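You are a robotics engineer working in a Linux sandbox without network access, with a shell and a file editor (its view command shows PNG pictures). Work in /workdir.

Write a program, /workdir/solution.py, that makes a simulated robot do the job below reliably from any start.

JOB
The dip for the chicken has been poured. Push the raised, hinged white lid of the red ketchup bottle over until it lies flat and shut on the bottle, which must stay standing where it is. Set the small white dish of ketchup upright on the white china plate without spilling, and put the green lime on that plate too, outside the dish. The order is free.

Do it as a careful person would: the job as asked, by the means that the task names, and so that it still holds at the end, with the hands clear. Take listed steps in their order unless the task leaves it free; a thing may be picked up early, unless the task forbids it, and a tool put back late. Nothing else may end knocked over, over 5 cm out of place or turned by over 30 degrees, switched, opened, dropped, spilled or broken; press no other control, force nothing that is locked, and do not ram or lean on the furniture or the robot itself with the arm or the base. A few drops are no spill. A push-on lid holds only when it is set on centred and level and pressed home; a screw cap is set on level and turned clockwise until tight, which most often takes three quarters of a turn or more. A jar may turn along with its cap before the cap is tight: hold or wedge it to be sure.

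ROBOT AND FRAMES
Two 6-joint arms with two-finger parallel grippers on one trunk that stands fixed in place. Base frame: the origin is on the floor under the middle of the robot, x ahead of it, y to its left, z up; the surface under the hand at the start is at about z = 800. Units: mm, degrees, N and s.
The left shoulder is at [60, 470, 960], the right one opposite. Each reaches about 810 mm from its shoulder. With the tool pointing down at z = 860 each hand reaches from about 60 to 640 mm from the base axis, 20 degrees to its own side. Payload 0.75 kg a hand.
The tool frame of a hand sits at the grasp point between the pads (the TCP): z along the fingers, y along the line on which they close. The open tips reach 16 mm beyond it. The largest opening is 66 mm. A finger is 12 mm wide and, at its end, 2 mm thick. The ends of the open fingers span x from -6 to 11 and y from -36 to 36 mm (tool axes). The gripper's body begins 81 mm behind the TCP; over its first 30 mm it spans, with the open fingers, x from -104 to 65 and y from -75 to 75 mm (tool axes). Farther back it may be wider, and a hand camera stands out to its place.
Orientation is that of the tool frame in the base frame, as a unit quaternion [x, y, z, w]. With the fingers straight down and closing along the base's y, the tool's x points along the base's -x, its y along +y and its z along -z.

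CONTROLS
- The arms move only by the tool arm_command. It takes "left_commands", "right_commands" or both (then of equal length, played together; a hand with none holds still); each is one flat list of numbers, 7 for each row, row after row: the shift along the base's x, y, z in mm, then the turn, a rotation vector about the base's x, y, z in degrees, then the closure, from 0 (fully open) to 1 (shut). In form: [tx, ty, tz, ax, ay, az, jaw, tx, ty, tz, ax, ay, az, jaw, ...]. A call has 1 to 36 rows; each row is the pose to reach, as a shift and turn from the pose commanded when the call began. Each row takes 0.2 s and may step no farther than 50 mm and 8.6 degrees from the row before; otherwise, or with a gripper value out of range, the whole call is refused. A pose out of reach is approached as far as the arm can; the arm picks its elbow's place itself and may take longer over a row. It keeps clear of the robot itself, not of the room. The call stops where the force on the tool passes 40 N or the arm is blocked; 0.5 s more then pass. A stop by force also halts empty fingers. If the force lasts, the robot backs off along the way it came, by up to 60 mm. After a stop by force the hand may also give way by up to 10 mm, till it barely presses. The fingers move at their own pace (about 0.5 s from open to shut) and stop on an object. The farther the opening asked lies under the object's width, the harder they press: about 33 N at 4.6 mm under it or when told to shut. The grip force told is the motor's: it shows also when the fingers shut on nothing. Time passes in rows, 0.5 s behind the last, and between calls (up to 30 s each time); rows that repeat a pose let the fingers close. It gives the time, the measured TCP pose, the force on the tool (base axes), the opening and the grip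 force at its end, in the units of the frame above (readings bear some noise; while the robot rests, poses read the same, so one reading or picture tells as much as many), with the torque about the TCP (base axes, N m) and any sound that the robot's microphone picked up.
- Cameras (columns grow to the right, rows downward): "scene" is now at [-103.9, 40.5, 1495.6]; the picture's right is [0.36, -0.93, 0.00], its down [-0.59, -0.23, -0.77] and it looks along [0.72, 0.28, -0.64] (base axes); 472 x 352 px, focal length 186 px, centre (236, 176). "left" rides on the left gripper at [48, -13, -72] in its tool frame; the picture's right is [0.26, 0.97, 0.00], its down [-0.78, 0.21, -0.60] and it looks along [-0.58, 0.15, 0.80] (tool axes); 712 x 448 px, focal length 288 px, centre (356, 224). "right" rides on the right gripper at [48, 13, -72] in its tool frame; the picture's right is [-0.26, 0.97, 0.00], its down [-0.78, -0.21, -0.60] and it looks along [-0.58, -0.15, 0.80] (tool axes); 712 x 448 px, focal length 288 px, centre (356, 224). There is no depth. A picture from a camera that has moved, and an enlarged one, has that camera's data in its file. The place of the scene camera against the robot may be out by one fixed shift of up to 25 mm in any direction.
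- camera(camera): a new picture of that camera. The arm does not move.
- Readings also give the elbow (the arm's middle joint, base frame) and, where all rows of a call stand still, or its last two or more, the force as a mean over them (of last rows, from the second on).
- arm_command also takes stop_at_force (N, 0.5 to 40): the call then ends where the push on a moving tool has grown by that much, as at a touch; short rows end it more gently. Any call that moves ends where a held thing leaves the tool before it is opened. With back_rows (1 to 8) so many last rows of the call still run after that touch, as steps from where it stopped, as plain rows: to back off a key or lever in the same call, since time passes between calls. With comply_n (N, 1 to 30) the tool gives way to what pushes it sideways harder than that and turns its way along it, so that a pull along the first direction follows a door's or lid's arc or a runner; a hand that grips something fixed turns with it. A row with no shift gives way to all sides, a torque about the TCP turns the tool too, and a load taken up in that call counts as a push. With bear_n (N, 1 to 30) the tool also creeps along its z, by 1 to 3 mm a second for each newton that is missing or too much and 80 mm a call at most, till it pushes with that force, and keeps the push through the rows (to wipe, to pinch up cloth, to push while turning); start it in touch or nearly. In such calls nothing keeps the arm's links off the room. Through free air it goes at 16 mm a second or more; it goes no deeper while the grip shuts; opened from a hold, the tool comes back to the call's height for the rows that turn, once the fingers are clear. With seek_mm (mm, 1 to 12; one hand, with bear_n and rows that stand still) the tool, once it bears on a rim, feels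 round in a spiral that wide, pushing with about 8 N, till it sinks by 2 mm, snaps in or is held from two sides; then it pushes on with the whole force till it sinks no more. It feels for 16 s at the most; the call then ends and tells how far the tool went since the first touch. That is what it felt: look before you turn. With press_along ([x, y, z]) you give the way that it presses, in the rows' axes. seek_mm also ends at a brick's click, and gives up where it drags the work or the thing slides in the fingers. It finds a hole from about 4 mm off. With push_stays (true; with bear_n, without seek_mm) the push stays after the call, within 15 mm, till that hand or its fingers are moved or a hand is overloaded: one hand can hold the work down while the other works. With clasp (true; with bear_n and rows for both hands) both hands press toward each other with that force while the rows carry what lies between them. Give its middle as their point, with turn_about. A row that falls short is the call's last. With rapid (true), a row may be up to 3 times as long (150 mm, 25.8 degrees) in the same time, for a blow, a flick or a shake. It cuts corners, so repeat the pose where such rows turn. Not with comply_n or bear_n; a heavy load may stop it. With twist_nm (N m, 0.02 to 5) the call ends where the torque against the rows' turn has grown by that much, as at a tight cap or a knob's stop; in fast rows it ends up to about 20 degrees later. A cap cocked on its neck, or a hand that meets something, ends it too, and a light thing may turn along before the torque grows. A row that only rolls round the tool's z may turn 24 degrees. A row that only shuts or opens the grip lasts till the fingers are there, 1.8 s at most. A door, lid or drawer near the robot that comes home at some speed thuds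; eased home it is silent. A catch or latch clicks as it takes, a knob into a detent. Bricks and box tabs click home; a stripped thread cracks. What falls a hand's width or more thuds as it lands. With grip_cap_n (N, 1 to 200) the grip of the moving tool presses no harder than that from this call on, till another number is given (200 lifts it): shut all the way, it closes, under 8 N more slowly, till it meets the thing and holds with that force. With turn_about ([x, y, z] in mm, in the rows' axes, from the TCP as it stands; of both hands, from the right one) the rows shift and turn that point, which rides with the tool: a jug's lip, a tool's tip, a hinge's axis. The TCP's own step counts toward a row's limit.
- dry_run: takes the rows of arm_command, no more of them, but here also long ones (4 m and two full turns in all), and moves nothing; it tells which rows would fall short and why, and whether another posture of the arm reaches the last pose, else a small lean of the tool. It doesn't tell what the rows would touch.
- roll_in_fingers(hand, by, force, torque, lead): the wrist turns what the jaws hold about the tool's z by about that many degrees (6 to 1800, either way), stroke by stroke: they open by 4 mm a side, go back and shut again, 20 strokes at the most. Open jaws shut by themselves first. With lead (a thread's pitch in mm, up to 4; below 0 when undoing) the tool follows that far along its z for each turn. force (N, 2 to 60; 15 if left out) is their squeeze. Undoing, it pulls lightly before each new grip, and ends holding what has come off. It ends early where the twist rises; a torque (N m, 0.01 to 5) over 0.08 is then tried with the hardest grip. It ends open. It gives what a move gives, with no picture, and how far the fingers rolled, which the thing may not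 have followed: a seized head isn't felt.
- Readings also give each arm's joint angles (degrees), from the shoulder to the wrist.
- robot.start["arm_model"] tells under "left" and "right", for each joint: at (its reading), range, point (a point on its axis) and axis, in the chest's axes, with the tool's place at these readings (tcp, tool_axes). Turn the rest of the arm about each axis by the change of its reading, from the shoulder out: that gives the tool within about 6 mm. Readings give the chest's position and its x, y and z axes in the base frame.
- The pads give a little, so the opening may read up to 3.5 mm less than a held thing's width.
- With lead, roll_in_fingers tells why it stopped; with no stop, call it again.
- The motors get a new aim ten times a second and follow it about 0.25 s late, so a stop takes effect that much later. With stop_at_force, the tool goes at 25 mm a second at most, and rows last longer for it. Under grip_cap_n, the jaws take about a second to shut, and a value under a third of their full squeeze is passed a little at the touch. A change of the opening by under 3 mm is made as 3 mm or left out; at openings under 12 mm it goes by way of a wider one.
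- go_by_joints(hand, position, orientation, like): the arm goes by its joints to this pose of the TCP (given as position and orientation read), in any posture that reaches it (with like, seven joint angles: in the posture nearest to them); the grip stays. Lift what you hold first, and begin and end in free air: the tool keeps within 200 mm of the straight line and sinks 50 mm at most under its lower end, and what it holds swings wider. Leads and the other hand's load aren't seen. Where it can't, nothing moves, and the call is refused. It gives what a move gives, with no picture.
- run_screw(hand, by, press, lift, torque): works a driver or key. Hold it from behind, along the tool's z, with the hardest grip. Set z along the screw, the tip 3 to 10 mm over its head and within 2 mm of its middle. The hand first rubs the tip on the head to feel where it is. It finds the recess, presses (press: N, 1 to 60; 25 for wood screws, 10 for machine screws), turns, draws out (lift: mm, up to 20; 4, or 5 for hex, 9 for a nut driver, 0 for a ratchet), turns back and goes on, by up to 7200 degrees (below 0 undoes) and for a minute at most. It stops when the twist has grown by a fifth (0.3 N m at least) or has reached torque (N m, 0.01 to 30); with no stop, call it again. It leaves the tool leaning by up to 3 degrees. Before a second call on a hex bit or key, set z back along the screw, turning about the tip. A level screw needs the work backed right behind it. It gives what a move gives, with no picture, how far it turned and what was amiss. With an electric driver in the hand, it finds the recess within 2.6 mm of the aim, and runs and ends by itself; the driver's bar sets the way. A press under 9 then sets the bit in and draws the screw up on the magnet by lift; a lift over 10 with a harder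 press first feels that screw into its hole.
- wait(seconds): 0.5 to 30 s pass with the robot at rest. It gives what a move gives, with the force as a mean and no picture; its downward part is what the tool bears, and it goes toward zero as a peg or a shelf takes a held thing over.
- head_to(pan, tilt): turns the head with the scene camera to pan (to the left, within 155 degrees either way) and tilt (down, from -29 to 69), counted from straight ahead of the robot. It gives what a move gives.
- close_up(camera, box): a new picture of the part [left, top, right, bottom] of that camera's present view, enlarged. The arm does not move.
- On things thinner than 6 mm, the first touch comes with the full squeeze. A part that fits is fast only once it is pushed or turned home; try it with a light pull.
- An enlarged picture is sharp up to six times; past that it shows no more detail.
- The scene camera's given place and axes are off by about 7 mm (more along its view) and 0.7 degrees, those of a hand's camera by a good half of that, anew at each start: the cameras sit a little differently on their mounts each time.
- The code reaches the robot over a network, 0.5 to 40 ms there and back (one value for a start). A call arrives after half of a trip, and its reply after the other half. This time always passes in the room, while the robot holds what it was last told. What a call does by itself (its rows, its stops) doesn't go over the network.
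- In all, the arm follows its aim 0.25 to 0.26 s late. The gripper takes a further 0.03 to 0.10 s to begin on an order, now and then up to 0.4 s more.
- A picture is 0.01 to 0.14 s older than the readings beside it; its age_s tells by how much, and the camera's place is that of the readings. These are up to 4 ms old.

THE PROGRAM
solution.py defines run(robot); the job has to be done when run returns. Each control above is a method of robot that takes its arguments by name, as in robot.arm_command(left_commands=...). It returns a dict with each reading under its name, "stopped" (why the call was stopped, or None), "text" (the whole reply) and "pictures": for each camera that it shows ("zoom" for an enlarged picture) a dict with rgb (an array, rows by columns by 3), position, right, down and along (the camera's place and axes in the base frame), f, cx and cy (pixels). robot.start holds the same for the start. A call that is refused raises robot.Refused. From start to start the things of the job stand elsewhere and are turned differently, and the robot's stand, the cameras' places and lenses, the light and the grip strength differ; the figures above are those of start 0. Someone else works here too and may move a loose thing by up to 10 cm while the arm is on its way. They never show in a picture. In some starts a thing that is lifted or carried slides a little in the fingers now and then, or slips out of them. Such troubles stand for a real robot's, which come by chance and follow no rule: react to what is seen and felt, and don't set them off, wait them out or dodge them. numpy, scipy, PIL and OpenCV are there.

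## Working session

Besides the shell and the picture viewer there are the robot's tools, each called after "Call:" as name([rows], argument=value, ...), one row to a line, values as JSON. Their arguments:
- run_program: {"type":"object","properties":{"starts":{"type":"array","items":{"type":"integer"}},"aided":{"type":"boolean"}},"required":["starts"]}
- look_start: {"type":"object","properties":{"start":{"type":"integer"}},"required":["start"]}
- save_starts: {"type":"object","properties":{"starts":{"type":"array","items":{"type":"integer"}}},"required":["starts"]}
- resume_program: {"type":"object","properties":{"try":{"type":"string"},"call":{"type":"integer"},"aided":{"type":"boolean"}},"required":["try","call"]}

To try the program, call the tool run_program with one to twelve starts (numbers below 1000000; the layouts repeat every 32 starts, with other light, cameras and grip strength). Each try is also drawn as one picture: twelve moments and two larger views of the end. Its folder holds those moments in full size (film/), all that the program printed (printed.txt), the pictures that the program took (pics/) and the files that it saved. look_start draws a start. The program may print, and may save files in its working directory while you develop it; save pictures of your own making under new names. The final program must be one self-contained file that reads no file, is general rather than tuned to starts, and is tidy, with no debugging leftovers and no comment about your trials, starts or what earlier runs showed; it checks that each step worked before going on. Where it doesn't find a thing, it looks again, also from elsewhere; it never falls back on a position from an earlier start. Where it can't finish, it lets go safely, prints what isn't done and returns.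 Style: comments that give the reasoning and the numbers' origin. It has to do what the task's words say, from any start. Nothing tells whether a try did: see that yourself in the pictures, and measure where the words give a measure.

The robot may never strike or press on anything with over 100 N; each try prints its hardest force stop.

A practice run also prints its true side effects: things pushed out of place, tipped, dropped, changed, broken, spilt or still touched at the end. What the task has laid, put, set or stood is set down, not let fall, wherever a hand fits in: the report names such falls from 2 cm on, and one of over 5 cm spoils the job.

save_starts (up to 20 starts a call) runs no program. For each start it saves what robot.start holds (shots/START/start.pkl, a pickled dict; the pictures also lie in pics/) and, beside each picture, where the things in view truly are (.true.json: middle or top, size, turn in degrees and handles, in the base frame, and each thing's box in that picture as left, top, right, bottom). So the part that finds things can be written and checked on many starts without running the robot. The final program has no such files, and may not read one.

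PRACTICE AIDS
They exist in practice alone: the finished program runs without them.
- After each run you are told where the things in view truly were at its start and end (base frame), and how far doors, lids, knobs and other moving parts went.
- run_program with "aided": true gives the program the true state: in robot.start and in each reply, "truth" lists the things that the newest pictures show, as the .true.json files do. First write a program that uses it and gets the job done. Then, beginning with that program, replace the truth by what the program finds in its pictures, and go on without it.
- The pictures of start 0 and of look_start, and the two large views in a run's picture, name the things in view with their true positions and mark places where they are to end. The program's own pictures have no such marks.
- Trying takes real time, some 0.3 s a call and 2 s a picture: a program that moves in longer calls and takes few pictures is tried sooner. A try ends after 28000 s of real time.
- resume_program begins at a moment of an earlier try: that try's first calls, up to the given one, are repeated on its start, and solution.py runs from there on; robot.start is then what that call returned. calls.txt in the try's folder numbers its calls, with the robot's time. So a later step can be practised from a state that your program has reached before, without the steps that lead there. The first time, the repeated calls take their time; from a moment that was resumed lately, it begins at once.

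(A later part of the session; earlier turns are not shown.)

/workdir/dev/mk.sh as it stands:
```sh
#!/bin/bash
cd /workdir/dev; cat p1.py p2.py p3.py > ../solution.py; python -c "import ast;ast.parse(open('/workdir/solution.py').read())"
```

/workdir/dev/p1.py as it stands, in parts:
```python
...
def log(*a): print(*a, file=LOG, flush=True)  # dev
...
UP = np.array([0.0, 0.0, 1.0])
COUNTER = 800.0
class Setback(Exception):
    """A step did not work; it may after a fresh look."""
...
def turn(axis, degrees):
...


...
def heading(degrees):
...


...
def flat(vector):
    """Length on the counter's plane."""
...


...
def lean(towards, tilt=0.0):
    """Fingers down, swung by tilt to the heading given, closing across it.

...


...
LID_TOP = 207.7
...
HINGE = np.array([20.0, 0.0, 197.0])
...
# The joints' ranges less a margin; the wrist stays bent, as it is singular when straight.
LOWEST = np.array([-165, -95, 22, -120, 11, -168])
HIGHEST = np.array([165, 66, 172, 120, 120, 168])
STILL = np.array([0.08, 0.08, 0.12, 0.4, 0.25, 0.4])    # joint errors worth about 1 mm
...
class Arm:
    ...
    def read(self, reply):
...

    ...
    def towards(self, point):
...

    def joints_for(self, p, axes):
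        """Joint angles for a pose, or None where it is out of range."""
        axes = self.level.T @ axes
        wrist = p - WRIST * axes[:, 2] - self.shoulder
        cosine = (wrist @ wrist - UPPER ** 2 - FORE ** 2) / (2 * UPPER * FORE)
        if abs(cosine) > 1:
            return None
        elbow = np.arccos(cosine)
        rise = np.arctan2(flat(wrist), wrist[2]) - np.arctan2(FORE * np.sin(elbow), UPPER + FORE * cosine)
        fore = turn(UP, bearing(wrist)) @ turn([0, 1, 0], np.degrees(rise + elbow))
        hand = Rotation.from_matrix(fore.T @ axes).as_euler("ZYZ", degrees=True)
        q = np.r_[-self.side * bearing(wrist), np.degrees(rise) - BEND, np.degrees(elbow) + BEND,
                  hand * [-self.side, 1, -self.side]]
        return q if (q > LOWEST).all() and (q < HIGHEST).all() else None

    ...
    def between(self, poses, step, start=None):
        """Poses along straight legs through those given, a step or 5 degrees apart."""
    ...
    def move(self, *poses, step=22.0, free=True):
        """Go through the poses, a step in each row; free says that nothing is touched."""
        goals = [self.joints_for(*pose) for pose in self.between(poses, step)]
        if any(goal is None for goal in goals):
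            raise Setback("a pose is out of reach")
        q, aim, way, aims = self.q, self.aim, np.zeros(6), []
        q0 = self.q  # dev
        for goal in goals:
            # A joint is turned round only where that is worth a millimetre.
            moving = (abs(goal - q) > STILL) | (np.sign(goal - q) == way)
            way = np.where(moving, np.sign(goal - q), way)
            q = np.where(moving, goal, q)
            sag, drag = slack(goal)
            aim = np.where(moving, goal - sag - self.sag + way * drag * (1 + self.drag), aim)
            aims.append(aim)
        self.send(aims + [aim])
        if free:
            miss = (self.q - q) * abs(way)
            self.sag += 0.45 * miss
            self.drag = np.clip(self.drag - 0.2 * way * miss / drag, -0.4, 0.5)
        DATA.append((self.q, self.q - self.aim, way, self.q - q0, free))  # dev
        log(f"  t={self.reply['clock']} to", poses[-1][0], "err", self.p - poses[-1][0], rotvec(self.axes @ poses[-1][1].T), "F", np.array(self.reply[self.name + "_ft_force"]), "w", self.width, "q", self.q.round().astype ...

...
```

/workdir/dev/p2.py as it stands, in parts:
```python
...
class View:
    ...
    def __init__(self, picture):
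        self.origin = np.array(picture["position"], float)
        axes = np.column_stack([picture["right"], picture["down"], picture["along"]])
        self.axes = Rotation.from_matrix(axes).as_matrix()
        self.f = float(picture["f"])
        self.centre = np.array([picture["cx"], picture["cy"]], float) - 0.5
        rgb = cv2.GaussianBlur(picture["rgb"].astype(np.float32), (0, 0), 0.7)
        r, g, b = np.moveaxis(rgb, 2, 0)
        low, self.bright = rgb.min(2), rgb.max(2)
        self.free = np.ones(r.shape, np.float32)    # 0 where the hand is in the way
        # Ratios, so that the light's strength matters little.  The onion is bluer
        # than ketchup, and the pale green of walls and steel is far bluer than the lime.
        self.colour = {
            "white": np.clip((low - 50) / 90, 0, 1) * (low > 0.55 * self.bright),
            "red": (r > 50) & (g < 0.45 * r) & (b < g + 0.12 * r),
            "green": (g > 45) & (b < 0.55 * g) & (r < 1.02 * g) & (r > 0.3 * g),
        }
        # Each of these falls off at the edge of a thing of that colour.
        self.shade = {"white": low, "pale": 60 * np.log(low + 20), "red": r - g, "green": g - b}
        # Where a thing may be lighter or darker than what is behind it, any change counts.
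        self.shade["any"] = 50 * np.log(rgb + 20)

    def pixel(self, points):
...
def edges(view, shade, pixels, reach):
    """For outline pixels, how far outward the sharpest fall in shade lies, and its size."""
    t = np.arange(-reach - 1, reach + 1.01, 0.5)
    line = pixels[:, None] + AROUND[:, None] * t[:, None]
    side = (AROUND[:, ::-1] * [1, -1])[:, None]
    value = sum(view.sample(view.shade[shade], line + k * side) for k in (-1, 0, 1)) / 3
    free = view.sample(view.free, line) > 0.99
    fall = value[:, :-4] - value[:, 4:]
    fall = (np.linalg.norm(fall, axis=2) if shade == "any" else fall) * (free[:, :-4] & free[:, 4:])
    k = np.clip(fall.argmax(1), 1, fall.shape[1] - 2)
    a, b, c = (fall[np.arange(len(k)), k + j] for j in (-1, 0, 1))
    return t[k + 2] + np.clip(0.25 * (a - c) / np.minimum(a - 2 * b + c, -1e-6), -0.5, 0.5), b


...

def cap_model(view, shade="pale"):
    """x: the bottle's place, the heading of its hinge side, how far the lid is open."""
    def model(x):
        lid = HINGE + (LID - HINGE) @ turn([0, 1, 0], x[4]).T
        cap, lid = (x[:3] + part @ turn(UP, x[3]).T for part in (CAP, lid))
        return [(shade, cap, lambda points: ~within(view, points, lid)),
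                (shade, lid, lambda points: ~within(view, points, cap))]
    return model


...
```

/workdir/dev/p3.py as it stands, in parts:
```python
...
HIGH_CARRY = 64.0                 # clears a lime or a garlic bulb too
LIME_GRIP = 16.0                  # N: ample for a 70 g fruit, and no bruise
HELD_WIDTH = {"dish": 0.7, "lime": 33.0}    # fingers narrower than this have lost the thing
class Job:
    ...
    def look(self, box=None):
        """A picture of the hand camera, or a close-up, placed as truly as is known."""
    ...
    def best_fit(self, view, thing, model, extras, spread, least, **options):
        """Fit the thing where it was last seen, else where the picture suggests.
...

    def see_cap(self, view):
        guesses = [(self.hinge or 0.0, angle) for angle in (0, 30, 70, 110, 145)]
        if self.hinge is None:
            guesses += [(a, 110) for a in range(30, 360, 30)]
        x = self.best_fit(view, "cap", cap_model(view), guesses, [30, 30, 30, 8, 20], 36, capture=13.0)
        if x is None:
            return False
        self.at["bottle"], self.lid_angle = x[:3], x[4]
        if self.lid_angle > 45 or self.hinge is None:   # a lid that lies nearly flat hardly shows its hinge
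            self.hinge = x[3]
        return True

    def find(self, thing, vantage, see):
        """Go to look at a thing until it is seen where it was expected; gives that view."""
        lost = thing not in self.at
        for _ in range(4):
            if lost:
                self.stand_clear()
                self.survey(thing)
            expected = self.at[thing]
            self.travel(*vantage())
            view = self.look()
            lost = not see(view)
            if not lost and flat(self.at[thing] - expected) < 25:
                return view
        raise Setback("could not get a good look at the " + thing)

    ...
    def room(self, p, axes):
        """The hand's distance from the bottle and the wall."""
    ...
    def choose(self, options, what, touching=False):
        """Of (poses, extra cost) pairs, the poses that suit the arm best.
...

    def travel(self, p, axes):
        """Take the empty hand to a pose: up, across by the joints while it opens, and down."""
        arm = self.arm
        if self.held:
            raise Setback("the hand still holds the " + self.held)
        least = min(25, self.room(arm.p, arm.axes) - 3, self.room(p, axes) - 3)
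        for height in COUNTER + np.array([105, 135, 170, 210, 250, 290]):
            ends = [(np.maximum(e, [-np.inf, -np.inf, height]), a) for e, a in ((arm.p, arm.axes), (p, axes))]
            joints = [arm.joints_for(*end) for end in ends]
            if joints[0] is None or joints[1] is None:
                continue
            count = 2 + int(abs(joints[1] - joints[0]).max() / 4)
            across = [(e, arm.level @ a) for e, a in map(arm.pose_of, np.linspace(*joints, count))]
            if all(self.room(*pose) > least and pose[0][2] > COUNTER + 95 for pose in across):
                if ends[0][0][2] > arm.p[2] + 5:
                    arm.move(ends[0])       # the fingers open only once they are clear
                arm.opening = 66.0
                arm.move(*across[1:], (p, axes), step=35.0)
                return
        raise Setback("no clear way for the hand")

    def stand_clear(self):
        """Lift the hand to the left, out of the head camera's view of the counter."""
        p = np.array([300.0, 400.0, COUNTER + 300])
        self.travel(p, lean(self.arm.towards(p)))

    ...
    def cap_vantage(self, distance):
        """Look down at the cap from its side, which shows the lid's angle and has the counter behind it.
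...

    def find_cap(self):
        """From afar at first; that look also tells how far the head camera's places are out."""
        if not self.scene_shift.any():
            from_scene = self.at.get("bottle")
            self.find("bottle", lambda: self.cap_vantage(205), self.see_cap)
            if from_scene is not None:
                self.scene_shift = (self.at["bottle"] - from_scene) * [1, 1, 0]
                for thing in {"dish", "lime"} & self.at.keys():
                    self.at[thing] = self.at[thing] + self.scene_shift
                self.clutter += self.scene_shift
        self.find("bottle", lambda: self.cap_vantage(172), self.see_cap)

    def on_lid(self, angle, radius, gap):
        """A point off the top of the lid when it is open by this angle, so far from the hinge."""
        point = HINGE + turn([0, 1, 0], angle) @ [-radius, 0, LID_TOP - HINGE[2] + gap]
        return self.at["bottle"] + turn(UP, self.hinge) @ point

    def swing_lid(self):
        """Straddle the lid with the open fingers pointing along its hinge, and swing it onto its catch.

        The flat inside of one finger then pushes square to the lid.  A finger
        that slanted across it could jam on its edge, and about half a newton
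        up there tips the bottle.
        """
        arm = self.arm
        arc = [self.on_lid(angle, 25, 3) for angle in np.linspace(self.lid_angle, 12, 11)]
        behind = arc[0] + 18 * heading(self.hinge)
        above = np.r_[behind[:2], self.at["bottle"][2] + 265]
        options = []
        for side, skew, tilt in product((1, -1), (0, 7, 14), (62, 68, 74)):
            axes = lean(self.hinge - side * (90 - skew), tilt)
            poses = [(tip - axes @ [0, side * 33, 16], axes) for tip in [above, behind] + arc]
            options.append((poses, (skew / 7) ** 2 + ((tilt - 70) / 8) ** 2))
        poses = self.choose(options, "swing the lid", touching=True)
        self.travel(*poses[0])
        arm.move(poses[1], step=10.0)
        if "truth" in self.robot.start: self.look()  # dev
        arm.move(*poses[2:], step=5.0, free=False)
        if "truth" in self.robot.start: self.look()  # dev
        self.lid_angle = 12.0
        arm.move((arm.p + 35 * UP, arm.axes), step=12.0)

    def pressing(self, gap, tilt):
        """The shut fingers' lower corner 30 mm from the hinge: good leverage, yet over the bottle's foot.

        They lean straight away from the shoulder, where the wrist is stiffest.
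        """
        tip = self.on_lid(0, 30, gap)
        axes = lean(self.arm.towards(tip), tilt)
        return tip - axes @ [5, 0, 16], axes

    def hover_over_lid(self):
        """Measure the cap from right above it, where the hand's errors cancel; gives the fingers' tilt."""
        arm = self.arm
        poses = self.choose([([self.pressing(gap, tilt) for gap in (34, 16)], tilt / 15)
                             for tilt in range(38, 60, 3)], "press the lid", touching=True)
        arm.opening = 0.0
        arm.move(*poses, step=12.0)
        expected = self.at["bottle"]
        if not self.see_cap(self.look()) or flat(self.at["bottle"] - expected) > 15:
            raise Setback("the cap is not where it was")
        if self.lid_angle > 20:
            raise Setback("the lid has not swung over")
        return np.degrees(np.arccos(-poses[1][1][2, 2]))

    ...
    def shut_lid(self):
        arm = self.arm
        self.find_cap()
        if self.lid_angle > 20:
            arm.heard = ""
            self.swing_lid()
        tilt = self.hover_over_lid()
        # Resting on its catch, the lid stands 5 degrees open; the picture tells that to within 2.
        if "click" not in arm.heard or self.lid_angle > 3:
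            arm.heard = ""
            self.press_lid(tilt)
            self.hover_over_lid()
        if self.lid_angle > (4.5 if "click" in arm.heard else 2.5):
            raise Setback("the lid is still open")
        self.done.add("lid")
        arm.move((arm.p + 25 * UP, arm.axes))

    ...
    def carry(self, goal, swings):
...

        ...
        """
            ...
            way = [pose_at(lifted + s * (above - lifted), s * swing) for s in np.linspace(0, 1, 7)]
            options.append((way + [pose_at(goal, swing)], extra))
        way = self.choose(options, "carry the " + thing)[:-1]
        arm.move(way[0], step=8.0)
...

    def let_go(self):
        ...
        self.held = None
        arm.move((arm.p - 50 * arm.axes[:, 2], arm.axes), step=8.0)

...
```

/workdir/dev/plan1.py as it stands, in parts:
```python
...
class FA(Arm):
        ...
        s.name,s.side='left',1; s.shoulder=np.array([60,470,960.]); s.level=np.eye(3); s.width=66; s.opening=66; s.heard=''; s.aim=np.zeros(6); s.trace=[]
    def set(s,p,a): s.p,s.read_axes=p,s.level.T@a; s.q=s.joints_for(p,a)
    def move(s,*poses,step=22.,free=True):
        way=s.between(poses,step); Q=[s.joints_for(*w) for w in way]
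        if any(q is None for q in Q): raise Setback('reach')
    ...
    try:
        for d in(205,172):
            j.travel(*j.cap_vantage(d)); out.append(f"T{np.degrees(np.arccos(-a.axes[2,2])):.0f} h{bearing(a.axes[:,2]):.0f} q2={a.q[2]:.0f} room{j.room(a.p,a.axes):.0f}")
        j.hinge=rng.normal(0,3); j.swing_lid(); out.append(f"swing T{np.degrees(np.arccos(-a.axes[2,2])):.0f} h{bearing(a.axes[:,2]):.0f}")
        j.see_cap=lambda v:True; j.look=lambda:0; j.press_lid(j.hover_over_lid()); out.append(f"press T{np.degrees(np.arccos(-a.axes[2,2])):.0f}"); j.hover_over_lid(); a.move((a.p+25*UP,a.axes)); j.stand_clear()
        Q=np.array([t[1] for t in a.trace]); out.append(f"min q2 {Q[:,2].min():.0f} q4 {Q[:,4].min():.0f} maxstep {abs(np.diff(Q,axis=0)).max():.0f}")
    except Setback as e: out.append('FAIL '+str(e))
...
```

```bash
cd /workdir; python - <<'E'
s=open('dev/p2.py').read()
s=s.replace('''        # Where a thing may be lighter or darker than what is behind it, any change counts.
        self.shade["any"] = 50 * np.log(rgb + 20)
''','')
s=s.replace('''    fall = value[:, :-4] - value[:, 4:]
    fall = (np.linalg.norm(fall, axis=2) if shade == "any" else fall) * (free[:, :-4] & free[:, 4:])
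''','''    fall = (value[:, :-4] - value[:, 4:]) * (free[:, :-4] & free[:, 4:])
''')
s=s.replace('''def cap_model(view, shade="pale"):''','''def cap_model(view):''')
s=s.replace('''[(shade, cap, lambda''','''[("pale", cap, lambda''').replace('''(shade, lid, lambda''','''("pale", lid, lambda''')
s=s.replace('''turn([0, 1, 0], x[4]).T''','''turn([0, 1, 0], min(x[4], 150.0)).T     # no lid opens wider''')
open('dev/p2.py','w').write(s)

s=open('dev/p1.py').read()
s=s.replace('''    def joints_for(self, p, axes):
        """Joint angles for a pose, or None where it is out of range."""''','''    def joints_for(self, p, axes, leeway=0.0):
        """Joint angles for a pose, or None where they are out of range by more than leeway."""''')
s=s.replace('''        return q if (q > LOWEST).all() and (q < HIGHEST).all() else None''','''        return q if (q > LOWEST - leeway).all() and (q < HIGHEST + leeway).all() else None''')
s=s.replace('''        goals = [self.joints_for(*pose) for pose in self.between(poses, step)]''','''        goals = [self.joints_for(*pose, leeway=4.0) for pose in self.between(poses, step)]''')
s=s.replace('''LOWEST = np.array([-165, -95, 22, -120, 11, -168])
HIGHEST = np.array([165, 66, 172, 120, 120, 168])''','''LOWEST = np.array([-165, -95, 22, -120, 11, -168])
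HIGHEST = np.array([165, 64, 172, 120, 120, 168])''')
open('dev/p1.py','w').write(s)

s=open('dev/p3.py').read()
a=s.index('    def see_cap('); b=s.index('    def find(self')
s=s[:a]+'''    def see_cap(self, view, angles=(0, 30, 70, 110, 145)):
        guesses = [(self.hinge or 0.0, angle) for angle in angles]
        if self.hinge is None:
            guesses += [(a, 110) for a in range(30, 360, 30)]
        x = self.best_fit(view, "cap", cap_model(view), guesses, [30, 30, 30, 8, 20], 36, capture=13.0)
        if x is None:
            return False
        self.at["bottle"], self.lid_angle = x[:3], x[4]
        if self.lid_angle > 45 or self.hinge is None:   # a lid that lies nearly flat hardly shows its hinge
            self.hinge = x[3]
        return True

'''+s[b:]
a=s.index('    def travel('); b=s.index('    def stand_clear')
s=s[:a]+'''    def raised(self, p, axes, height):
        """Joints for a pose lifted to this height, and drawn in if the arm is too short for that."""
        for inward in (0, 15, 30, 50):
            lifted = np.r_[p[:2], max(p[2], height)] - inward * heading(self.arm.towards(p))
            q = self.arm.joints_for(lifted, axes)
            if q is not None:
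                return q
        return None

    def travel(self, p, axes):
        """Take the empty hand to a pose: up, across by the joints while it opens, and down."""
        arm = self.arm
        if self.held:
            raise Setback("the hand still holds the " + self.held)
        least = min(25, self.room(arm.p, arm.axes) - 3, self.room(p, axes) - 3)
        for height in COUNTER + np.array([105, 135, 170, 210, 250, 290, 330]):
            start, end = self.raised(arm.p, arm.axes, height), self.raised(p, axes, height)
            if start is None or end is None:
                continue
            count = 2 + int(abs(end - start).max() / 4)
            across = [(e, arm.level @ a) for e, a in map(arm.pose_of, np.linspace(start, end, count))]
            if all(self.room(*pose) > least and pose[0][2] > COUNTER + 95 for pose in across):
                if across[0][0][2] > arm.p[2] + 5:
                    arm.move(across[0])     # the fingers open only once they are clear
                arm.opening = 66.0
                arm.move(*across[1:], (p, axes), step=35.0)
                return
        raise Setback("no clear way for the hand")

'''+s[b:]
a=s.index('    def find_cap('); b=s.index('    def pressing(')
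s=s[:a]+'''    def find_cap(self):
        """From afar the first time; that look also tells how far the head camera's places are out."""
        from_scene = self.at.get("bottle") if self.hinge is None else None
        self.find("bottle", lambda: self.cap_vantage(205 if self.hinge is None else 172), self.see_cap)
        if from_scene is not None and flat(self.at["bottle"] - from_scene) < 40:
            self.scene_shift = (self.at["bottle"] - from_scene) * [1, 1, 0]
            for thing in {"dish", "lime"} & self.at.keys():
                self.at[thing] = self.at[thing] + self.scene_shift
            self.clutter += self.scene_shift

    def check_cap(self, within):
        """Measure the cap afresh; it should be about as it was."""
        place, angle = self.at["bottle"], self.lid_angle
        seen = self.see_cap(self.look(), angles=(angle - 8, angle + 8))
        if not seen or flat(self.at["bottle"] - place) > within:
            raise Setback("the cap is not where it was")

    def on_lid(self, angle, radius, gap=0.0):
        """A point off the top of the lid when it is open by this angle, so far from the hinge."""
        point = HINGE + turn([0, 1, 0], angle) @ [-radius, 0, LID_TOP - HINGE[2] + gap]
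        return self.at["bottle"] + turn(UP, self.hinge) @ point

    def swinging(self, axes):
        """Poses above the lid, astride it, and along its arc, for the far finger's lower inner corner.

        The arc widens from 29 to 36 mm (the lid ends at 41): the finger has good
        leverage there, and as it slides outward its friction helps the lid over.
        """
        arc = [self.on_lid(angle, 37 - angle / 14) for angle in np.linspace(self.lid_angle, 12, 11)]
        astride = arc[0] + 24 * heading(self.hinge)
        above = np.r_[astride[:2], self.at["bottle"][2] + 272]
        corner = axes @ [-5, 33 * np.sign(axes[:, 1] @ heading(self.hinge)), 16]
        return [(point - corner, axes) for point in [above, astride] + arc]

    def swing_lid(self):
        """Straddle the lid with the open fingers pointing along its hinge, and swing it onto its catch.

        The flat inside of one finger then pushes square to the lid.  A finger
        that slanted across it could jam on its edge, and about half a newton
        up there tips the bottle.  The camera rides on top, to look down on the cap.
        """
        arm = self.arm
        options = [(self.swinging(lean(self.hinge - side * (90 - skew), tilt) @ turn(UP, 180)),
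                    (skew / 7) ** 2 + ((tilt - 70) / 8) ** 2)
                   for side, skew, tilt in product((1, -1), (0, 7, 14), (62, 68, 74))]
        above, axes = self.choose(options, "swing the lid", touching=True)[0]
        self.travel(above, axes)
        self.check_cap(within=30)       # with the wrist held out sideways the readings are off anew
        arm.move(*self.swinging(axes)[:2], step=10.0)
        self.check_cap(within=10)
        if "truth" in self.robot.start:  # dev
            for k in (slice(2, 5), slice(5, 7), slice(7, 9), slice(9, 11)):  # dev
                arm.move(*self.swinging(axes)[k], step=5.0, free=False); self.look()  # dev
            arm.move(*self.swinging(axes)[11:], step=5.0, free=False); self.look()  # dev
        else:  # dev
            arm.move(*self.swinging(axes)[2:], step=5.0, free=False)
        self.lid_angle = 12.0
        arm.move((arm.p + 45 * UP, arm.axes), step=12.0)

'''+s[b:]
a=s.index('        arm.opening = 0.0\n        arm.move(*poses, step=12.0)'); b=s.index('        if self.lid_angle > 20:\n            raise Setback("the lid has not swung over")')
s=s[:a]+'''        arm.opening = 0.0
        arm.move(*poses, step=12.0)
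        self.check_cap(within=18)
'''+s[b:]
s=s.replace('''        if self.lid_angle > 20:
            raise Setback("the lid has not swung over")
        return np.degrees(np.arccos(-poses''','''        return np.degrees(np.arccos(-poses''')
s=s.replace('''            self.swing_lid()
        tilt = self.hover_over_lid()''','''            self.swing_lid()
            self.find_cap()
            if self.lid_angle > 20:
                raise Setback("the lid has not swung over")
        tilt = self.hover_over_lid()''')
s=s.replace('''            options.append((way + [pose_at(goal, swing)], extra))
        way = self.choose(options, "carry the " + thing)[:-1]''','''            p, axes = pose_at(goal, swing)
            options.append((way + [(p, axes), (p - RETREAT * axes[:, 2], axes)], extra))
        way = self.choose(options, "carry the " + thing)[:-2]''')
s=s.replace('''arm.move((arm.p - 50 * arm.axes[:, 2], arm.axes), step=8.0)''','''arm.move((arm.p - RETREAT * arm.axes[:, 2], arm.axes), step=8.0)''')
s=s.replace('''LIME_GRIP = 16.0 ''','''RETREAT = 50.0                    # takes the fingertips above the dish's rim and the lime
LIME_GRIP = 16.0 ''')
open('dev/p3.py','w').write(s)
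E
dev/mk.sh; cd dev; python - <<'E'
s=open('plan1.py').read()
s=s.replace("for d in(205,172):","for d in(205,):").replace("j.hinge=rng.normal(0,3); j.swing_lid();","j.check_cap=lambda within:0; j.hinge=rng.normal(0,3); j.swing_lid();")
s=s.replace("j.see_cap=lambda v:True;","j.travel(*j.cap_vantage(172)); j.see_cap=lambda v:True;").replace("Q=[s.joints_for(*w) for w in way]","Q=[s.joints_for(*w,leeway=4) for w in way]").replace("s.q=s.joints_for(p,a)","s.q=s.joints_for(p,a,4)")
s=s.replace('''maxstep {abs(np.diff(Q,axis=0)).max():.0f}''','''maxstep {abs(np.diff(Q,axis=0)).max():.0f} n{len(Q)} top{max(t[0][0][2] for t in a.trace):.0f}''')
open('plan1.py','w').write(s)
E
python plan1.py
```

```text
24 [350.  44.] T31 h-84 q2=86 room58 | swing T68 h-92 | press T38 | min q2 82 q4 35 maxstep 9 n219 top1130
25 [400.  59.] T31 h-78 q2=82 room58 | swing T68 h-94 | press T38 | min q2 78 q4 37 maxstep 9 n215 top1130
21 [350.   3.] T31 h-86 q2=71 room58 | swing T68 h-94 | press T38 | min q2 65 q4 42 maxstep 8 n211 top1130
9 [350. -15.] T31 h-87 q2=72 room58 | swing T68 h-87 | press T38 | min q2 67 q4 31 maxstep 8 n220 top1131
1 [400.   7.] T31 h-81 q2=70 room58 | swing T68 h-87 | press T38 | min q2 64 q4 40 maxstep 8 n210 top1130
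7 [450.  27.] T31 h-77 q2=60 room58 | swing T68 h-89 | press T38 | min q2 53 q4 48 maxstep 7 n211 top1130
4 [400. -31.] T31 h-84 q2=60 room58 | swing T68 h-89 | press T38 | min q2 54 q4 38 maxstep 8 n223 top1130
30 [350. -95.] T31 h-91 q2=46 room58 | swing T68 h-86 | press T38 | min q2 37 q4 24 maxstep 6 n217 top1132
20 [350. -97.] T31 h-91 q2=56 room58 | swing T68 h-89 | press T38 | min q2 49 q4 30 maxstep 8 n225 top1132
10 [ 400. -101.] T31 h-87 q2=47 room58 | swing T68 h-86 | press T38 | min q2 39 q4 30 maxstep 6 n216 top1132
27 [450. -82.] T35 h-73 q2=45 room56 | swing T68 h-87 | press T44 | min q2 26 q4 37 maxstep 10 n207 top1130
31 [450. -93.] T39 h-83 q2=45 room54 | swing T74 h-92 | press T47 | min q2 26 q4 41 maxstep 9 n210 top1130
17 [450. -98.] T39 h-84 q2=47 room54 | swing T74 h-89 | press T47 | min q2 35 q4 37 maxstep 7 n207 top1130
19 [ 450. -121.] T39 h-74 q2=52 room54 | swing T74 h-90 | press T47 | min q2 36 q4 37 maxstep 7 n211 top1130
```

```bash
cd /workdir; sed -i 's/np.array(\[105, 135, 170, 210, 250, 290, 330\])/np.array([105, 135, 170, 210, 250, 290, 325, 360])/' dev/p3.py; dev/mk.sh
```

```text
(no output)
```

Call:
run_program(starts=[3,5,4,8,19,27], aided=true)

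```text
start 3: the program ran to its end; ended at 127 s after 83 calls; force stops 0; side effects: none; picture: runs/017_start3/film.png
truly, at the start (base frame, mm): tomato ketchup bottle flip lid middle [431.0, 49.0, 1014.0], turned to 110.0 degrees (shut 0.0, open 150.0); dip dish middle [444.0, 403.0, 815.0], turned -30.0 degrees; serving plate middle [429.0, 209.0, 812.0], turned -177.0 degrees; lime middle [263.0, 376.0, 823.0], turned 100.0 degrees; fried drumstick middle [615.0, -512.0, 936.0], turned -90.0 degrees; fried thigh middle [644.0, -445.0, 943.0], turned -90.0 degrees; skimmer middle [624.0, -255.0, 1054.0], turned 136.0 degrees; middle burner knob middle [567.0, -580.0, 858.0], turned to -0.0 degrees (shut 0.0, open 170.0); mesh colander middle [659.0, -502.0, 945.0], turned -90.0 degrees; tomato ketchup bottle middle [400.0, 49.0, 898.0], turned -90.0 degrees; left burner knob middle [575.0, -350.0, 858.0], turned to -0.0 degrees (shut 0.0, open 170.0); fried thigh middle [665.0, -561.0, 938.0], turned -90.0 degrees; fried drumstick middle [681.0, -503.0, 938.0], turned -90.0 degrees; long fried chicken piece middle [715.0, -336.0, 1072.0], turned -90.0 degrees; small fried chicken piece middle [692.0, -427.0, 944.0], turned -89.0 degrees
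truly, at the end (base frame, mm): tomato ketchup bottle flip lid middle [400.0, 49.0, 1000.0], turned to -0.0 degrees (shut 0.0, open 150.0); dip dish middle [454.0, 203.0, 821.0], turned -109.0 degrees; serving plate middle [429.0, 209.0, 812.0], turned -177.0 degrees; lime middle [388.0, 220.0, 834.0], turned 176.0 degrees; fried drumstick middle [615.0, -512.0, 936.0], turned -90.0 degrees; garlic bulb middle [540.0, 544.0, 826.0], turned -90.0 degrees; fried thigh middle [644.0, -445.0, 943.0], turned -90.0 degrees; skimmer middle [624.0, -255.0, 1054.0], turned 136.0 degrees; middle burner knob middle [567.0, -580.0, 858.0], turned to -0.0 degrees (shut 0.0, open 170.0); tomato ketchup bottle middle [400.0, 49.0, 898.0], turned -90.0 degrees; mesh colander middle [659.0, -502.0, 945.0], turned -90.0 degrees; left burner knob middle [575.0, -350.0, 858.0], turned to -0.0 degrees (shut 0.0, open 170.0); fried thigh middle [665.0, -561.0, 938.0], turned -90.0 degrees; fried drumstick middle [681.0, -503.0, 938.0], turned -90.0 degrees; long fried chicken piece middle [715.0, -336.0, 1072.0], turned -90.0 degrees; small fried chicken piece middle [692.0, -427.0, 944.0], turned -89.0 degrees
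truly, parts that move: tomato ketchup bottle flip lid turns from 0 (shut) to 150 (open) degrees: 110 at the start, -0 to 110 on the way, -0 at the end; middle burner knob turns from 0 (shut) to 170 (open) degrees: -0 at the start, -0 to -0 on the way, -0 at the end; left burner knob turns from 0 (shut) to 170 (open) degrees: -0 at the start, -0 to -0 on the way, -0 at the end; top left unit drawer slides from 0 (shut) to 595 (open) mm: 0 at the start, 0 to 0 on the way, 0 at the end; second left unit drawer slides from 0 (shut) to 595 (open) mm: 0 at the start, 0 to 0 on the way, 0 at the end

start 5: the program ran to its end; ended at 133 s after 87 calls; force stops 0; side effects: none; picture: runs/017_start5/film.png
truly, at the start (base frame, mm): tomato ketchup bottle flip lid middle [481.0, -52.0, 1014.0], turned to 110.0 degrees (shut 0.0, open 150.0); dip dish middle [324.0, 307.0, 815.0], turned -89.0 degrees; serving plate middle [495.0, 131.0, 812.0], turned 1.0 degrees; lime middle [348.0, 121.0, 823.0], turned 65.0 degrees; tomato ketchup bottle middle [450.0, -52.0, 898.0], turned -90.0 degrees; fried drumstick middle [665.0, -562.0, 936.0], turned -90.0 degrees; skimmer middle [674.0, -305.0, 1054.0], turned 136.0 degrees; left burner knob middle [625.0, -400.0, 858.0], turned to -0.0 degrees (shut 0.0, open 170.0); fried thigh middle [694.0, -495.0, 943.0], turned -90.0 degrees
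truly, at the end (base frame, mm): tomato ketchup bottle flip lid middle [450.0, -52.0, 1000.0], turned to -0.0 degrees (shut 0.0, open 150.0); dip dish middle [521.0, 124.0, 821.0], turned -86.0 degrees; serving plate middle [495.0, 131.0, 812.0], turned 1.0 degrees; lime middle [456.0, 143.0, 833.0], turned 174.0 degrees; garlic bulb middle [590.0, 443.0, 826.0], turned -90.0 degrees; fried drumstick middle [665.0, -562.0, 936.0], turned -90.0 degrees; skimmer middle [674.0, -305.0, 1054.0], turned 136.0 degrees; onion middle [640.0, 518.0, 839.0], turned -90.0 degrees
truly, parts that move: tomato ketchup bottle flip lid turns from 0 (shut) to 150 (open) degrees: 110 at the start, -0 to 110 on the way, -0 at the end; left burner knob turns from 0 (shut) to 170 (open) degrees: -0 at the start, -0 to -0 on the way, -0 at the end; top left unit drawer slides from 0 (shut) to 595 (open) mm: 0 at the start, 0 to 0 on the way, 0 at the end; red pressure pin slides from 0 (shut) to 7 (open) mm: -0 at the start, -0 to -0 on the way, -0 at the end; second left unit drawer slides from 0 (shut) to 595 (open) mm: 0 at the start, 0 to 0 on the way, 0 at the end

start 4: the program ran to its end; ended at 134 s after 86 calls; force stops 0; side effects: none; picture: runs/017_start4/film.png
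truly, at the start (base frame, mm): tomato ketchup bottle flip lid middle [430.0, -31.0, 1014.0], turned to 110.0 degrees (shut 0.0, open 150.0); dip dish middle [492.0, 319.0, 815.0], turned 97.0 degrees; serving plate middle [430.0, 149.0, 812.0], turned -90.0 degrees; lime middle [292.0, 292.0, 823.0], turned -94.0 degrees; fried drumstick middle [615.0, -562.0, 936.0], turned -90.0 degrees; middle burner knob middle [567.0, -630.0, 858.0], turned to -0.0 degrees (shut 0.0, open 170.0); fried thigh middle [665.0, -611.0, 938.0], turned -90.0 degrees; mesh colander middle [659.0, -552.0, 945.0], turned -90.0 degrees; fried thigh middle [644.0, -495.0, 943.0], turned -90.0 degrees; right burner knob middle [561.0, -793.0, 858.0], turned to -0.0 degrees (shut 0.0, open 170.0); fried drumstick middle [681.0, -553.0, 938.0], turned -90.0 degrees; tomato ketchup bottle middle [400.0, -31.0, 898.0], turned -90.0 degrees; small fried chicken piece middle [692.0, -477.0, 944.0], turned -89.0 degrees; small fried chicken piece middle [715.0, -524.0, 935.0], turned -90.0 degrees; left burner knob middle [575.0, -400.0, 858.0], turned to -0.0 degrees (shut 0.0, open 170.0); skimmer middle [624.0, -305.0, 1054.0], turned 136.0 degrees
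truly, at the end (base frame, mm): tomato ketchup bottle flip lid middle [400.0, -31.0, 1000.0], turned to -0.0 degrees (shut 0.0, open 150.0); dip dish middle [462.0, 149.0, 823.0], turned 84.0 degrees; serving plate middle [430.0, 149.0, 812.0], turned -90.0 degrees; lime middle [390.0, 146.0, 834.0], turned 2.0 degrees; fried drumstick middle [615.0, -562.0, 936.0], turned -90.0 degrees; middle burner knob middle [567.0, -630.0, 858.0], turned to -0.0 degrees (shut 0.0, open 170.0); fried thigh middle [665.0, -611.0, 938.0], turned -90.0 degrees; mesh colander middle [659.0, -552.0, 945.0], turned -90.0 degrees; fried thigh middle [644.0, -495.0, 943.0], turned -90.0 degrees; right burner knob middle [561.0, -793.0, 858.0], turned to -0.0 degrees (shut 0.0, open 170.0); fried drumstick middle [681.0, -553.0, 938.0], turned -90.0 degrees; garlic bulb middle [540.0, 464.0, 826.0], turned -90.0 degrees; small fried chicken piece middle [692.0, -477.0, 944.0], turned -89.0 degrees; small fried chicken piece middle [715.0, -524.0, 935.0], turned -90.0 degrees; left burner knob middle [575.0, -400.0, 858.0], turned to -0.0 degrees (shut 0.0, open 170.0); skimmer middle [624.0, -305.0, 1054.0], turned 136.0 degrees
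truly, parts that move: tomato ketchup bottle flip lid turns from 0 (shut) to 150 (open) degrees: 110 at the start, -0 to 110 on the way, -0 at the end; middle burner knob turns from 0 (shut) to 170 (open) degrees: -0 at the start, -0 to -0 on the way, -0 at the end; right burner knob turns from 0 (shut) to 170 (open) degrees: -0 at the start, -0 to -0 on the way, -0 at the end; left burner knob turns from 0 (shut) to 170 (open) degrees: -0 at the start, -0 to -0 on the way, -0 at the end; top left unit drawer slides from 0 (shut) to 595 (open) mm: 0 at the start, 0 to 0 on the way, 0 at the end; red pressure pin slides from 0 (shut) to 7 (open) mm: -0 at the start, -0 to -0 on the way, -0 at the end; second left unit drawer slides from 0 (shut) to 595 (open) mm: 0 at the start, 0 to 0 on the way, 0 at the end

start 8: the program ran to its end; ended at 193 s after 103 calls; force stops 0; side effects: none; picture: runs/017_start8/film.png
truly, at the start (base frame, mm): tomato ketchup bottle flip lid middle [431.0, 1.0, 1014.0], turned to 110.0 degrees (shut 0.0, open 150.0); dip dish middle [307.0, 430.0, 815.0], turned -22.0 degrees; serving plate middle [430.0, 181.0, 812.0], turned -90.0 degrees; lime middle [404.0, 330.0, 823.0], turned 178.0 degrees; fried drumstick middle [615.0, -512.0, 936.0], turned -90.0 degrees; tomato ketchup bottle middle [400.0, 1.0, 898.0], turned -90.0 degrees; fried thigh middle [644.0, -445.0, 943.0], turned -90.0 degrees; skimmer middle [624.0, -255.0, 1054.0], turned 136.0 degrees; middle burner knob middle [567.0, -580.0, 858.0], turned to -0.0 degrees (shut 0.0, open 170.0); mesh colander middle [659.0, -502.0, 945.0], turned -90.0 degrees; left burner knob middle [575.0, -350.0, 858.0], turned to -0.0 degrees (shut 0.0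, open 170.0); fried thigh middle [665.0, -561.0, 938.0], turned -90.0 degrees; fried drumstick middle [681.0, -503.0, 938.0], turned -90.0 degrees; long fried chicken piece middle [715.0, -336.0, 1072.0], turned -90.0 degrees; small fried chicken piece middle [692.0, -427.0, 944.0], turned -89.0 degrees
truly, at the end (base frame, mm): tomato ketchup bottle flip lid middle [400.0, 1.0, 1000.0], turned to -0.0 degrees (shut 0.0, open 150.0); dip dish middle [460.0, 179.0, 822.0], turned -40.0 degrees; serving plate middle [431.0, 182.0, 812.0], turned -92.0 degrees; lime middle [391.0, 182.0, 833.0], turned -178.0 degrees; garlic bulb middle [540.0, 496.0, 826.0], turned -90.0 degrees; fried drumstick middle [615.0, -512.0, 936.0], turned -90.0 degrees; fried thigh middle [644.0, -445.0, 943.0], turned -90.0 degrees; skimmer middle [624.0, -255.0, 1054.0], turned 136.0 degrees; middle burner knob middle [567.0, -580.0, 858.0], turned to -0.0 degrees (shut 0.0, open 170.0); mesh colander middle [659.0, -502.0, 945.0], turned -90.0 degrees; left burner knob middle [575.0, -350.0, 858.0], turned to -0.0 degrees (shut 0.0, open 170.0); onion middle [590.0, 571.0, 839.0], turned -90.0 degrees; fried thigh middle [665.0, -561.0, 938.0], turned -90.0 degrees; fried drumstick middle [681.0, -503.0, 938.0], turned -90.0 degrees; long fried chicken piece middle [715.0, -336.0, 1072.0], turned -90.0 degrees; small fried chicken piece middle [692.0, -427.0, 944.0], turned -89.0 degrees
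truly, parts that move: tomato ketchup bottle flip lid turns from 0 (shut) to 150 (open) degrees: 110 at the start, -0 to 110 on the way, -0 at the end; middle burner knob turns from 0 (shut) to 170 (open) degrees: -0 at the start, -0 to -0 on the way, -0 at the end; left burner knob turns from 0 (shut) to 170 (open) degrees: -0 at the start, -0 to -0 on the way, -0 at the end; top left unit drawer slides from 0 (shut) to 595 (open) mm: 0 at the start, 0 to 0 on the way, 0 at the end; red pressure pin slides from 0 (shut) to 7 (open) mm: -0 at the start, -0 to -0 on the way, -0 at the end; second left unit drawer slides from 0 (shut) to 595 (open) mm: 0 at the start, 0 to 0 on the way, 0 at the end
shut_lid: the cap is not where it was
shut_lid: the cap is not where it was

start 19: the program ran to its end; ended at 137 s after 86 calls; force stops 0; side effects: none; picture: runs/017_start19/film.png
truly, at the start (base frame, mm): tomato ketchup bottle flip lid middle [481.0, -121.0, 1014.0], turned to 110.0 degrees (shut 0.0, open 150.0); dip dish middle [392.0, 326.0, 815.0], turned -142.0 degrees; serving plate middle [441.0, 45.0, 812.0], turned 93.0 degrees; lime middle [413.0, 214.0, 823.0], turned 137.0 degrees; tomato ketchup bottle middle [450.0, -121.0, 898.0], turned -90.0 degrees; fried drumstick middle [665.0, -612.0, 936.0], turned -90.0 degrees; middle burner knob middle [617.0, -680.0, 858.0], turned to -0.0 degrees (shut 0.0, open 170.0)
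truly, at the end (base frame, mm): tomato ketchup bottle flip lid middle [450.0, -121.0, 1000.0], turned to -0.0 degrees (shut 0.0, open 150.0); dip dish middle [472.0, 44.0, 822.0], turned 129.0 degrees; serving plate middle [441.0, 45.0, 812.0], turned 93.0 degrees; lime middle [400.0, 45.0, 836.0], turned -171.0 degrees; garlic bulb middle [590.0, 374.0, 826.0], turned -90.0 degrees; onion middle [640.0, 449.0, 839.0], turned -90.0 degrees; fried drumstick middle [665.0, -612.0, 936.0], turned -90.0 degrees; middle burner knob middle [617.0, -680.0, 858.0], turned to -0.0 degrees (shut 0.0, open 170.0)
truly, parts that move: tomato ketchup bottle flip lid turns from 0 (shut) to 150 (open) degrees: 110 at the start, -0 to 110 on the way, -0 at the end; middle burner knob turns from 0 (shut) to 170 (open) degrees: -0 at the start, -0 to -0 on the way, -0 at the end; top left unit drawer slides from 0 (shut) to 595 (open) mm: 0 at the start, 0 to 0 on the way, 0 at the end; left burner knob turns from 0 (shut) to 170 (open) degrees: -0 at the start, -0 to -0 on the way, -0 at the end; second left unit drawer slides from 0 (shut) to 595 (open) mm: 0 at the start, 0 to 0 on the way, 0 at the end

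start 27: the program ran to its end; ended at 132 s after 92 calls; force stops 1, the hardest at 40 N; side effects: none; picture: runs/017_start27/film.png
truly, at the start (base frame, mm): tomato ketchup bottle flip lid middle [481.0, -82.0, 1014.0], turned to 110.0 degrees (shut 0.0, open 150.0); dip dish middle [533.0, 314.0, 815.0], turned -139.0 degrees; serving plate middle [475.0, 104.0, 812.0], turned 93.0 degrees; lime middle [324.0, 197.0, 823.0], turned 171.0 degrees; middle burner knob middle [617.0, -630.0, 858.0], turned to -0.0 degrees (shut 0.0, open 170.0); fried drumstick middle [665.0, -562.0, 936.0], turned -90.0 degrees; tomato ketchup bottle middle [450.0, -82.0, 898.0], turned -90.0 degrees
truly, at the end (base frame, mm): tomato ketchup bottle flip lid middle [450.0, -82.0, 1000.0], turned to -0.0 degrees (shut 0.0, open 150.0); dip dish middle [504.0, 102.0, 821.0], turned 164.0 degrees; serving plate middle [475.0, 104.0, 812.0], turned 93.0 degrees; lime middle [434.0, 105.0, 833.0], turned -178.0 degrees; garlic bulb middle [590.0, 413.0, 826.0], turned -90.0 degrees; middle burner knob middle [617.0, -630.0, 858.0], turned to -0.0 degrees (shut 0.0, open 170.0); fried drumstick middle [665.0, -562.0, 936.0], turned -90.0 degrees; onion middle [640.0, 488.0, 839.0], turned -90.0 degrees
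truly, parts that move: tomato ketchup bottle flip lid turns from 0 (shut) to 150 (open) degrees: 110 at the start, -0 to 110 on the way, -0 at the end; middle burner knob turns from 0 (shut) to 170 (open) degrees: -0 at the start, -0 to -0 on the way, -0 at the end; top left unit drawer slides from 0 (shut) to 595 (open) mm: 0 at the start, 0 to 0 on the way, 0 at the end; red pressure pin slides from 0 (shut) to 7 (open) mm: -0 at the start, -0 to -0 on the way, -0 at the end; left burner knob turns from 0 (shut) to 170 (open) degrees: -0 at the start, -0 to -0 on the way, -0 at the end; second left unit drawer slides from 0 (shut) to 595 (open) mm: 0 at the start, 0 to 0 on the way, 0 at the end
shut_lid: the arm was stopped: stopped in row 3 (left hand): the force on the tool passed its limit at 40 N (the readings are from after the stop); the commanded pose is now the measured one
```

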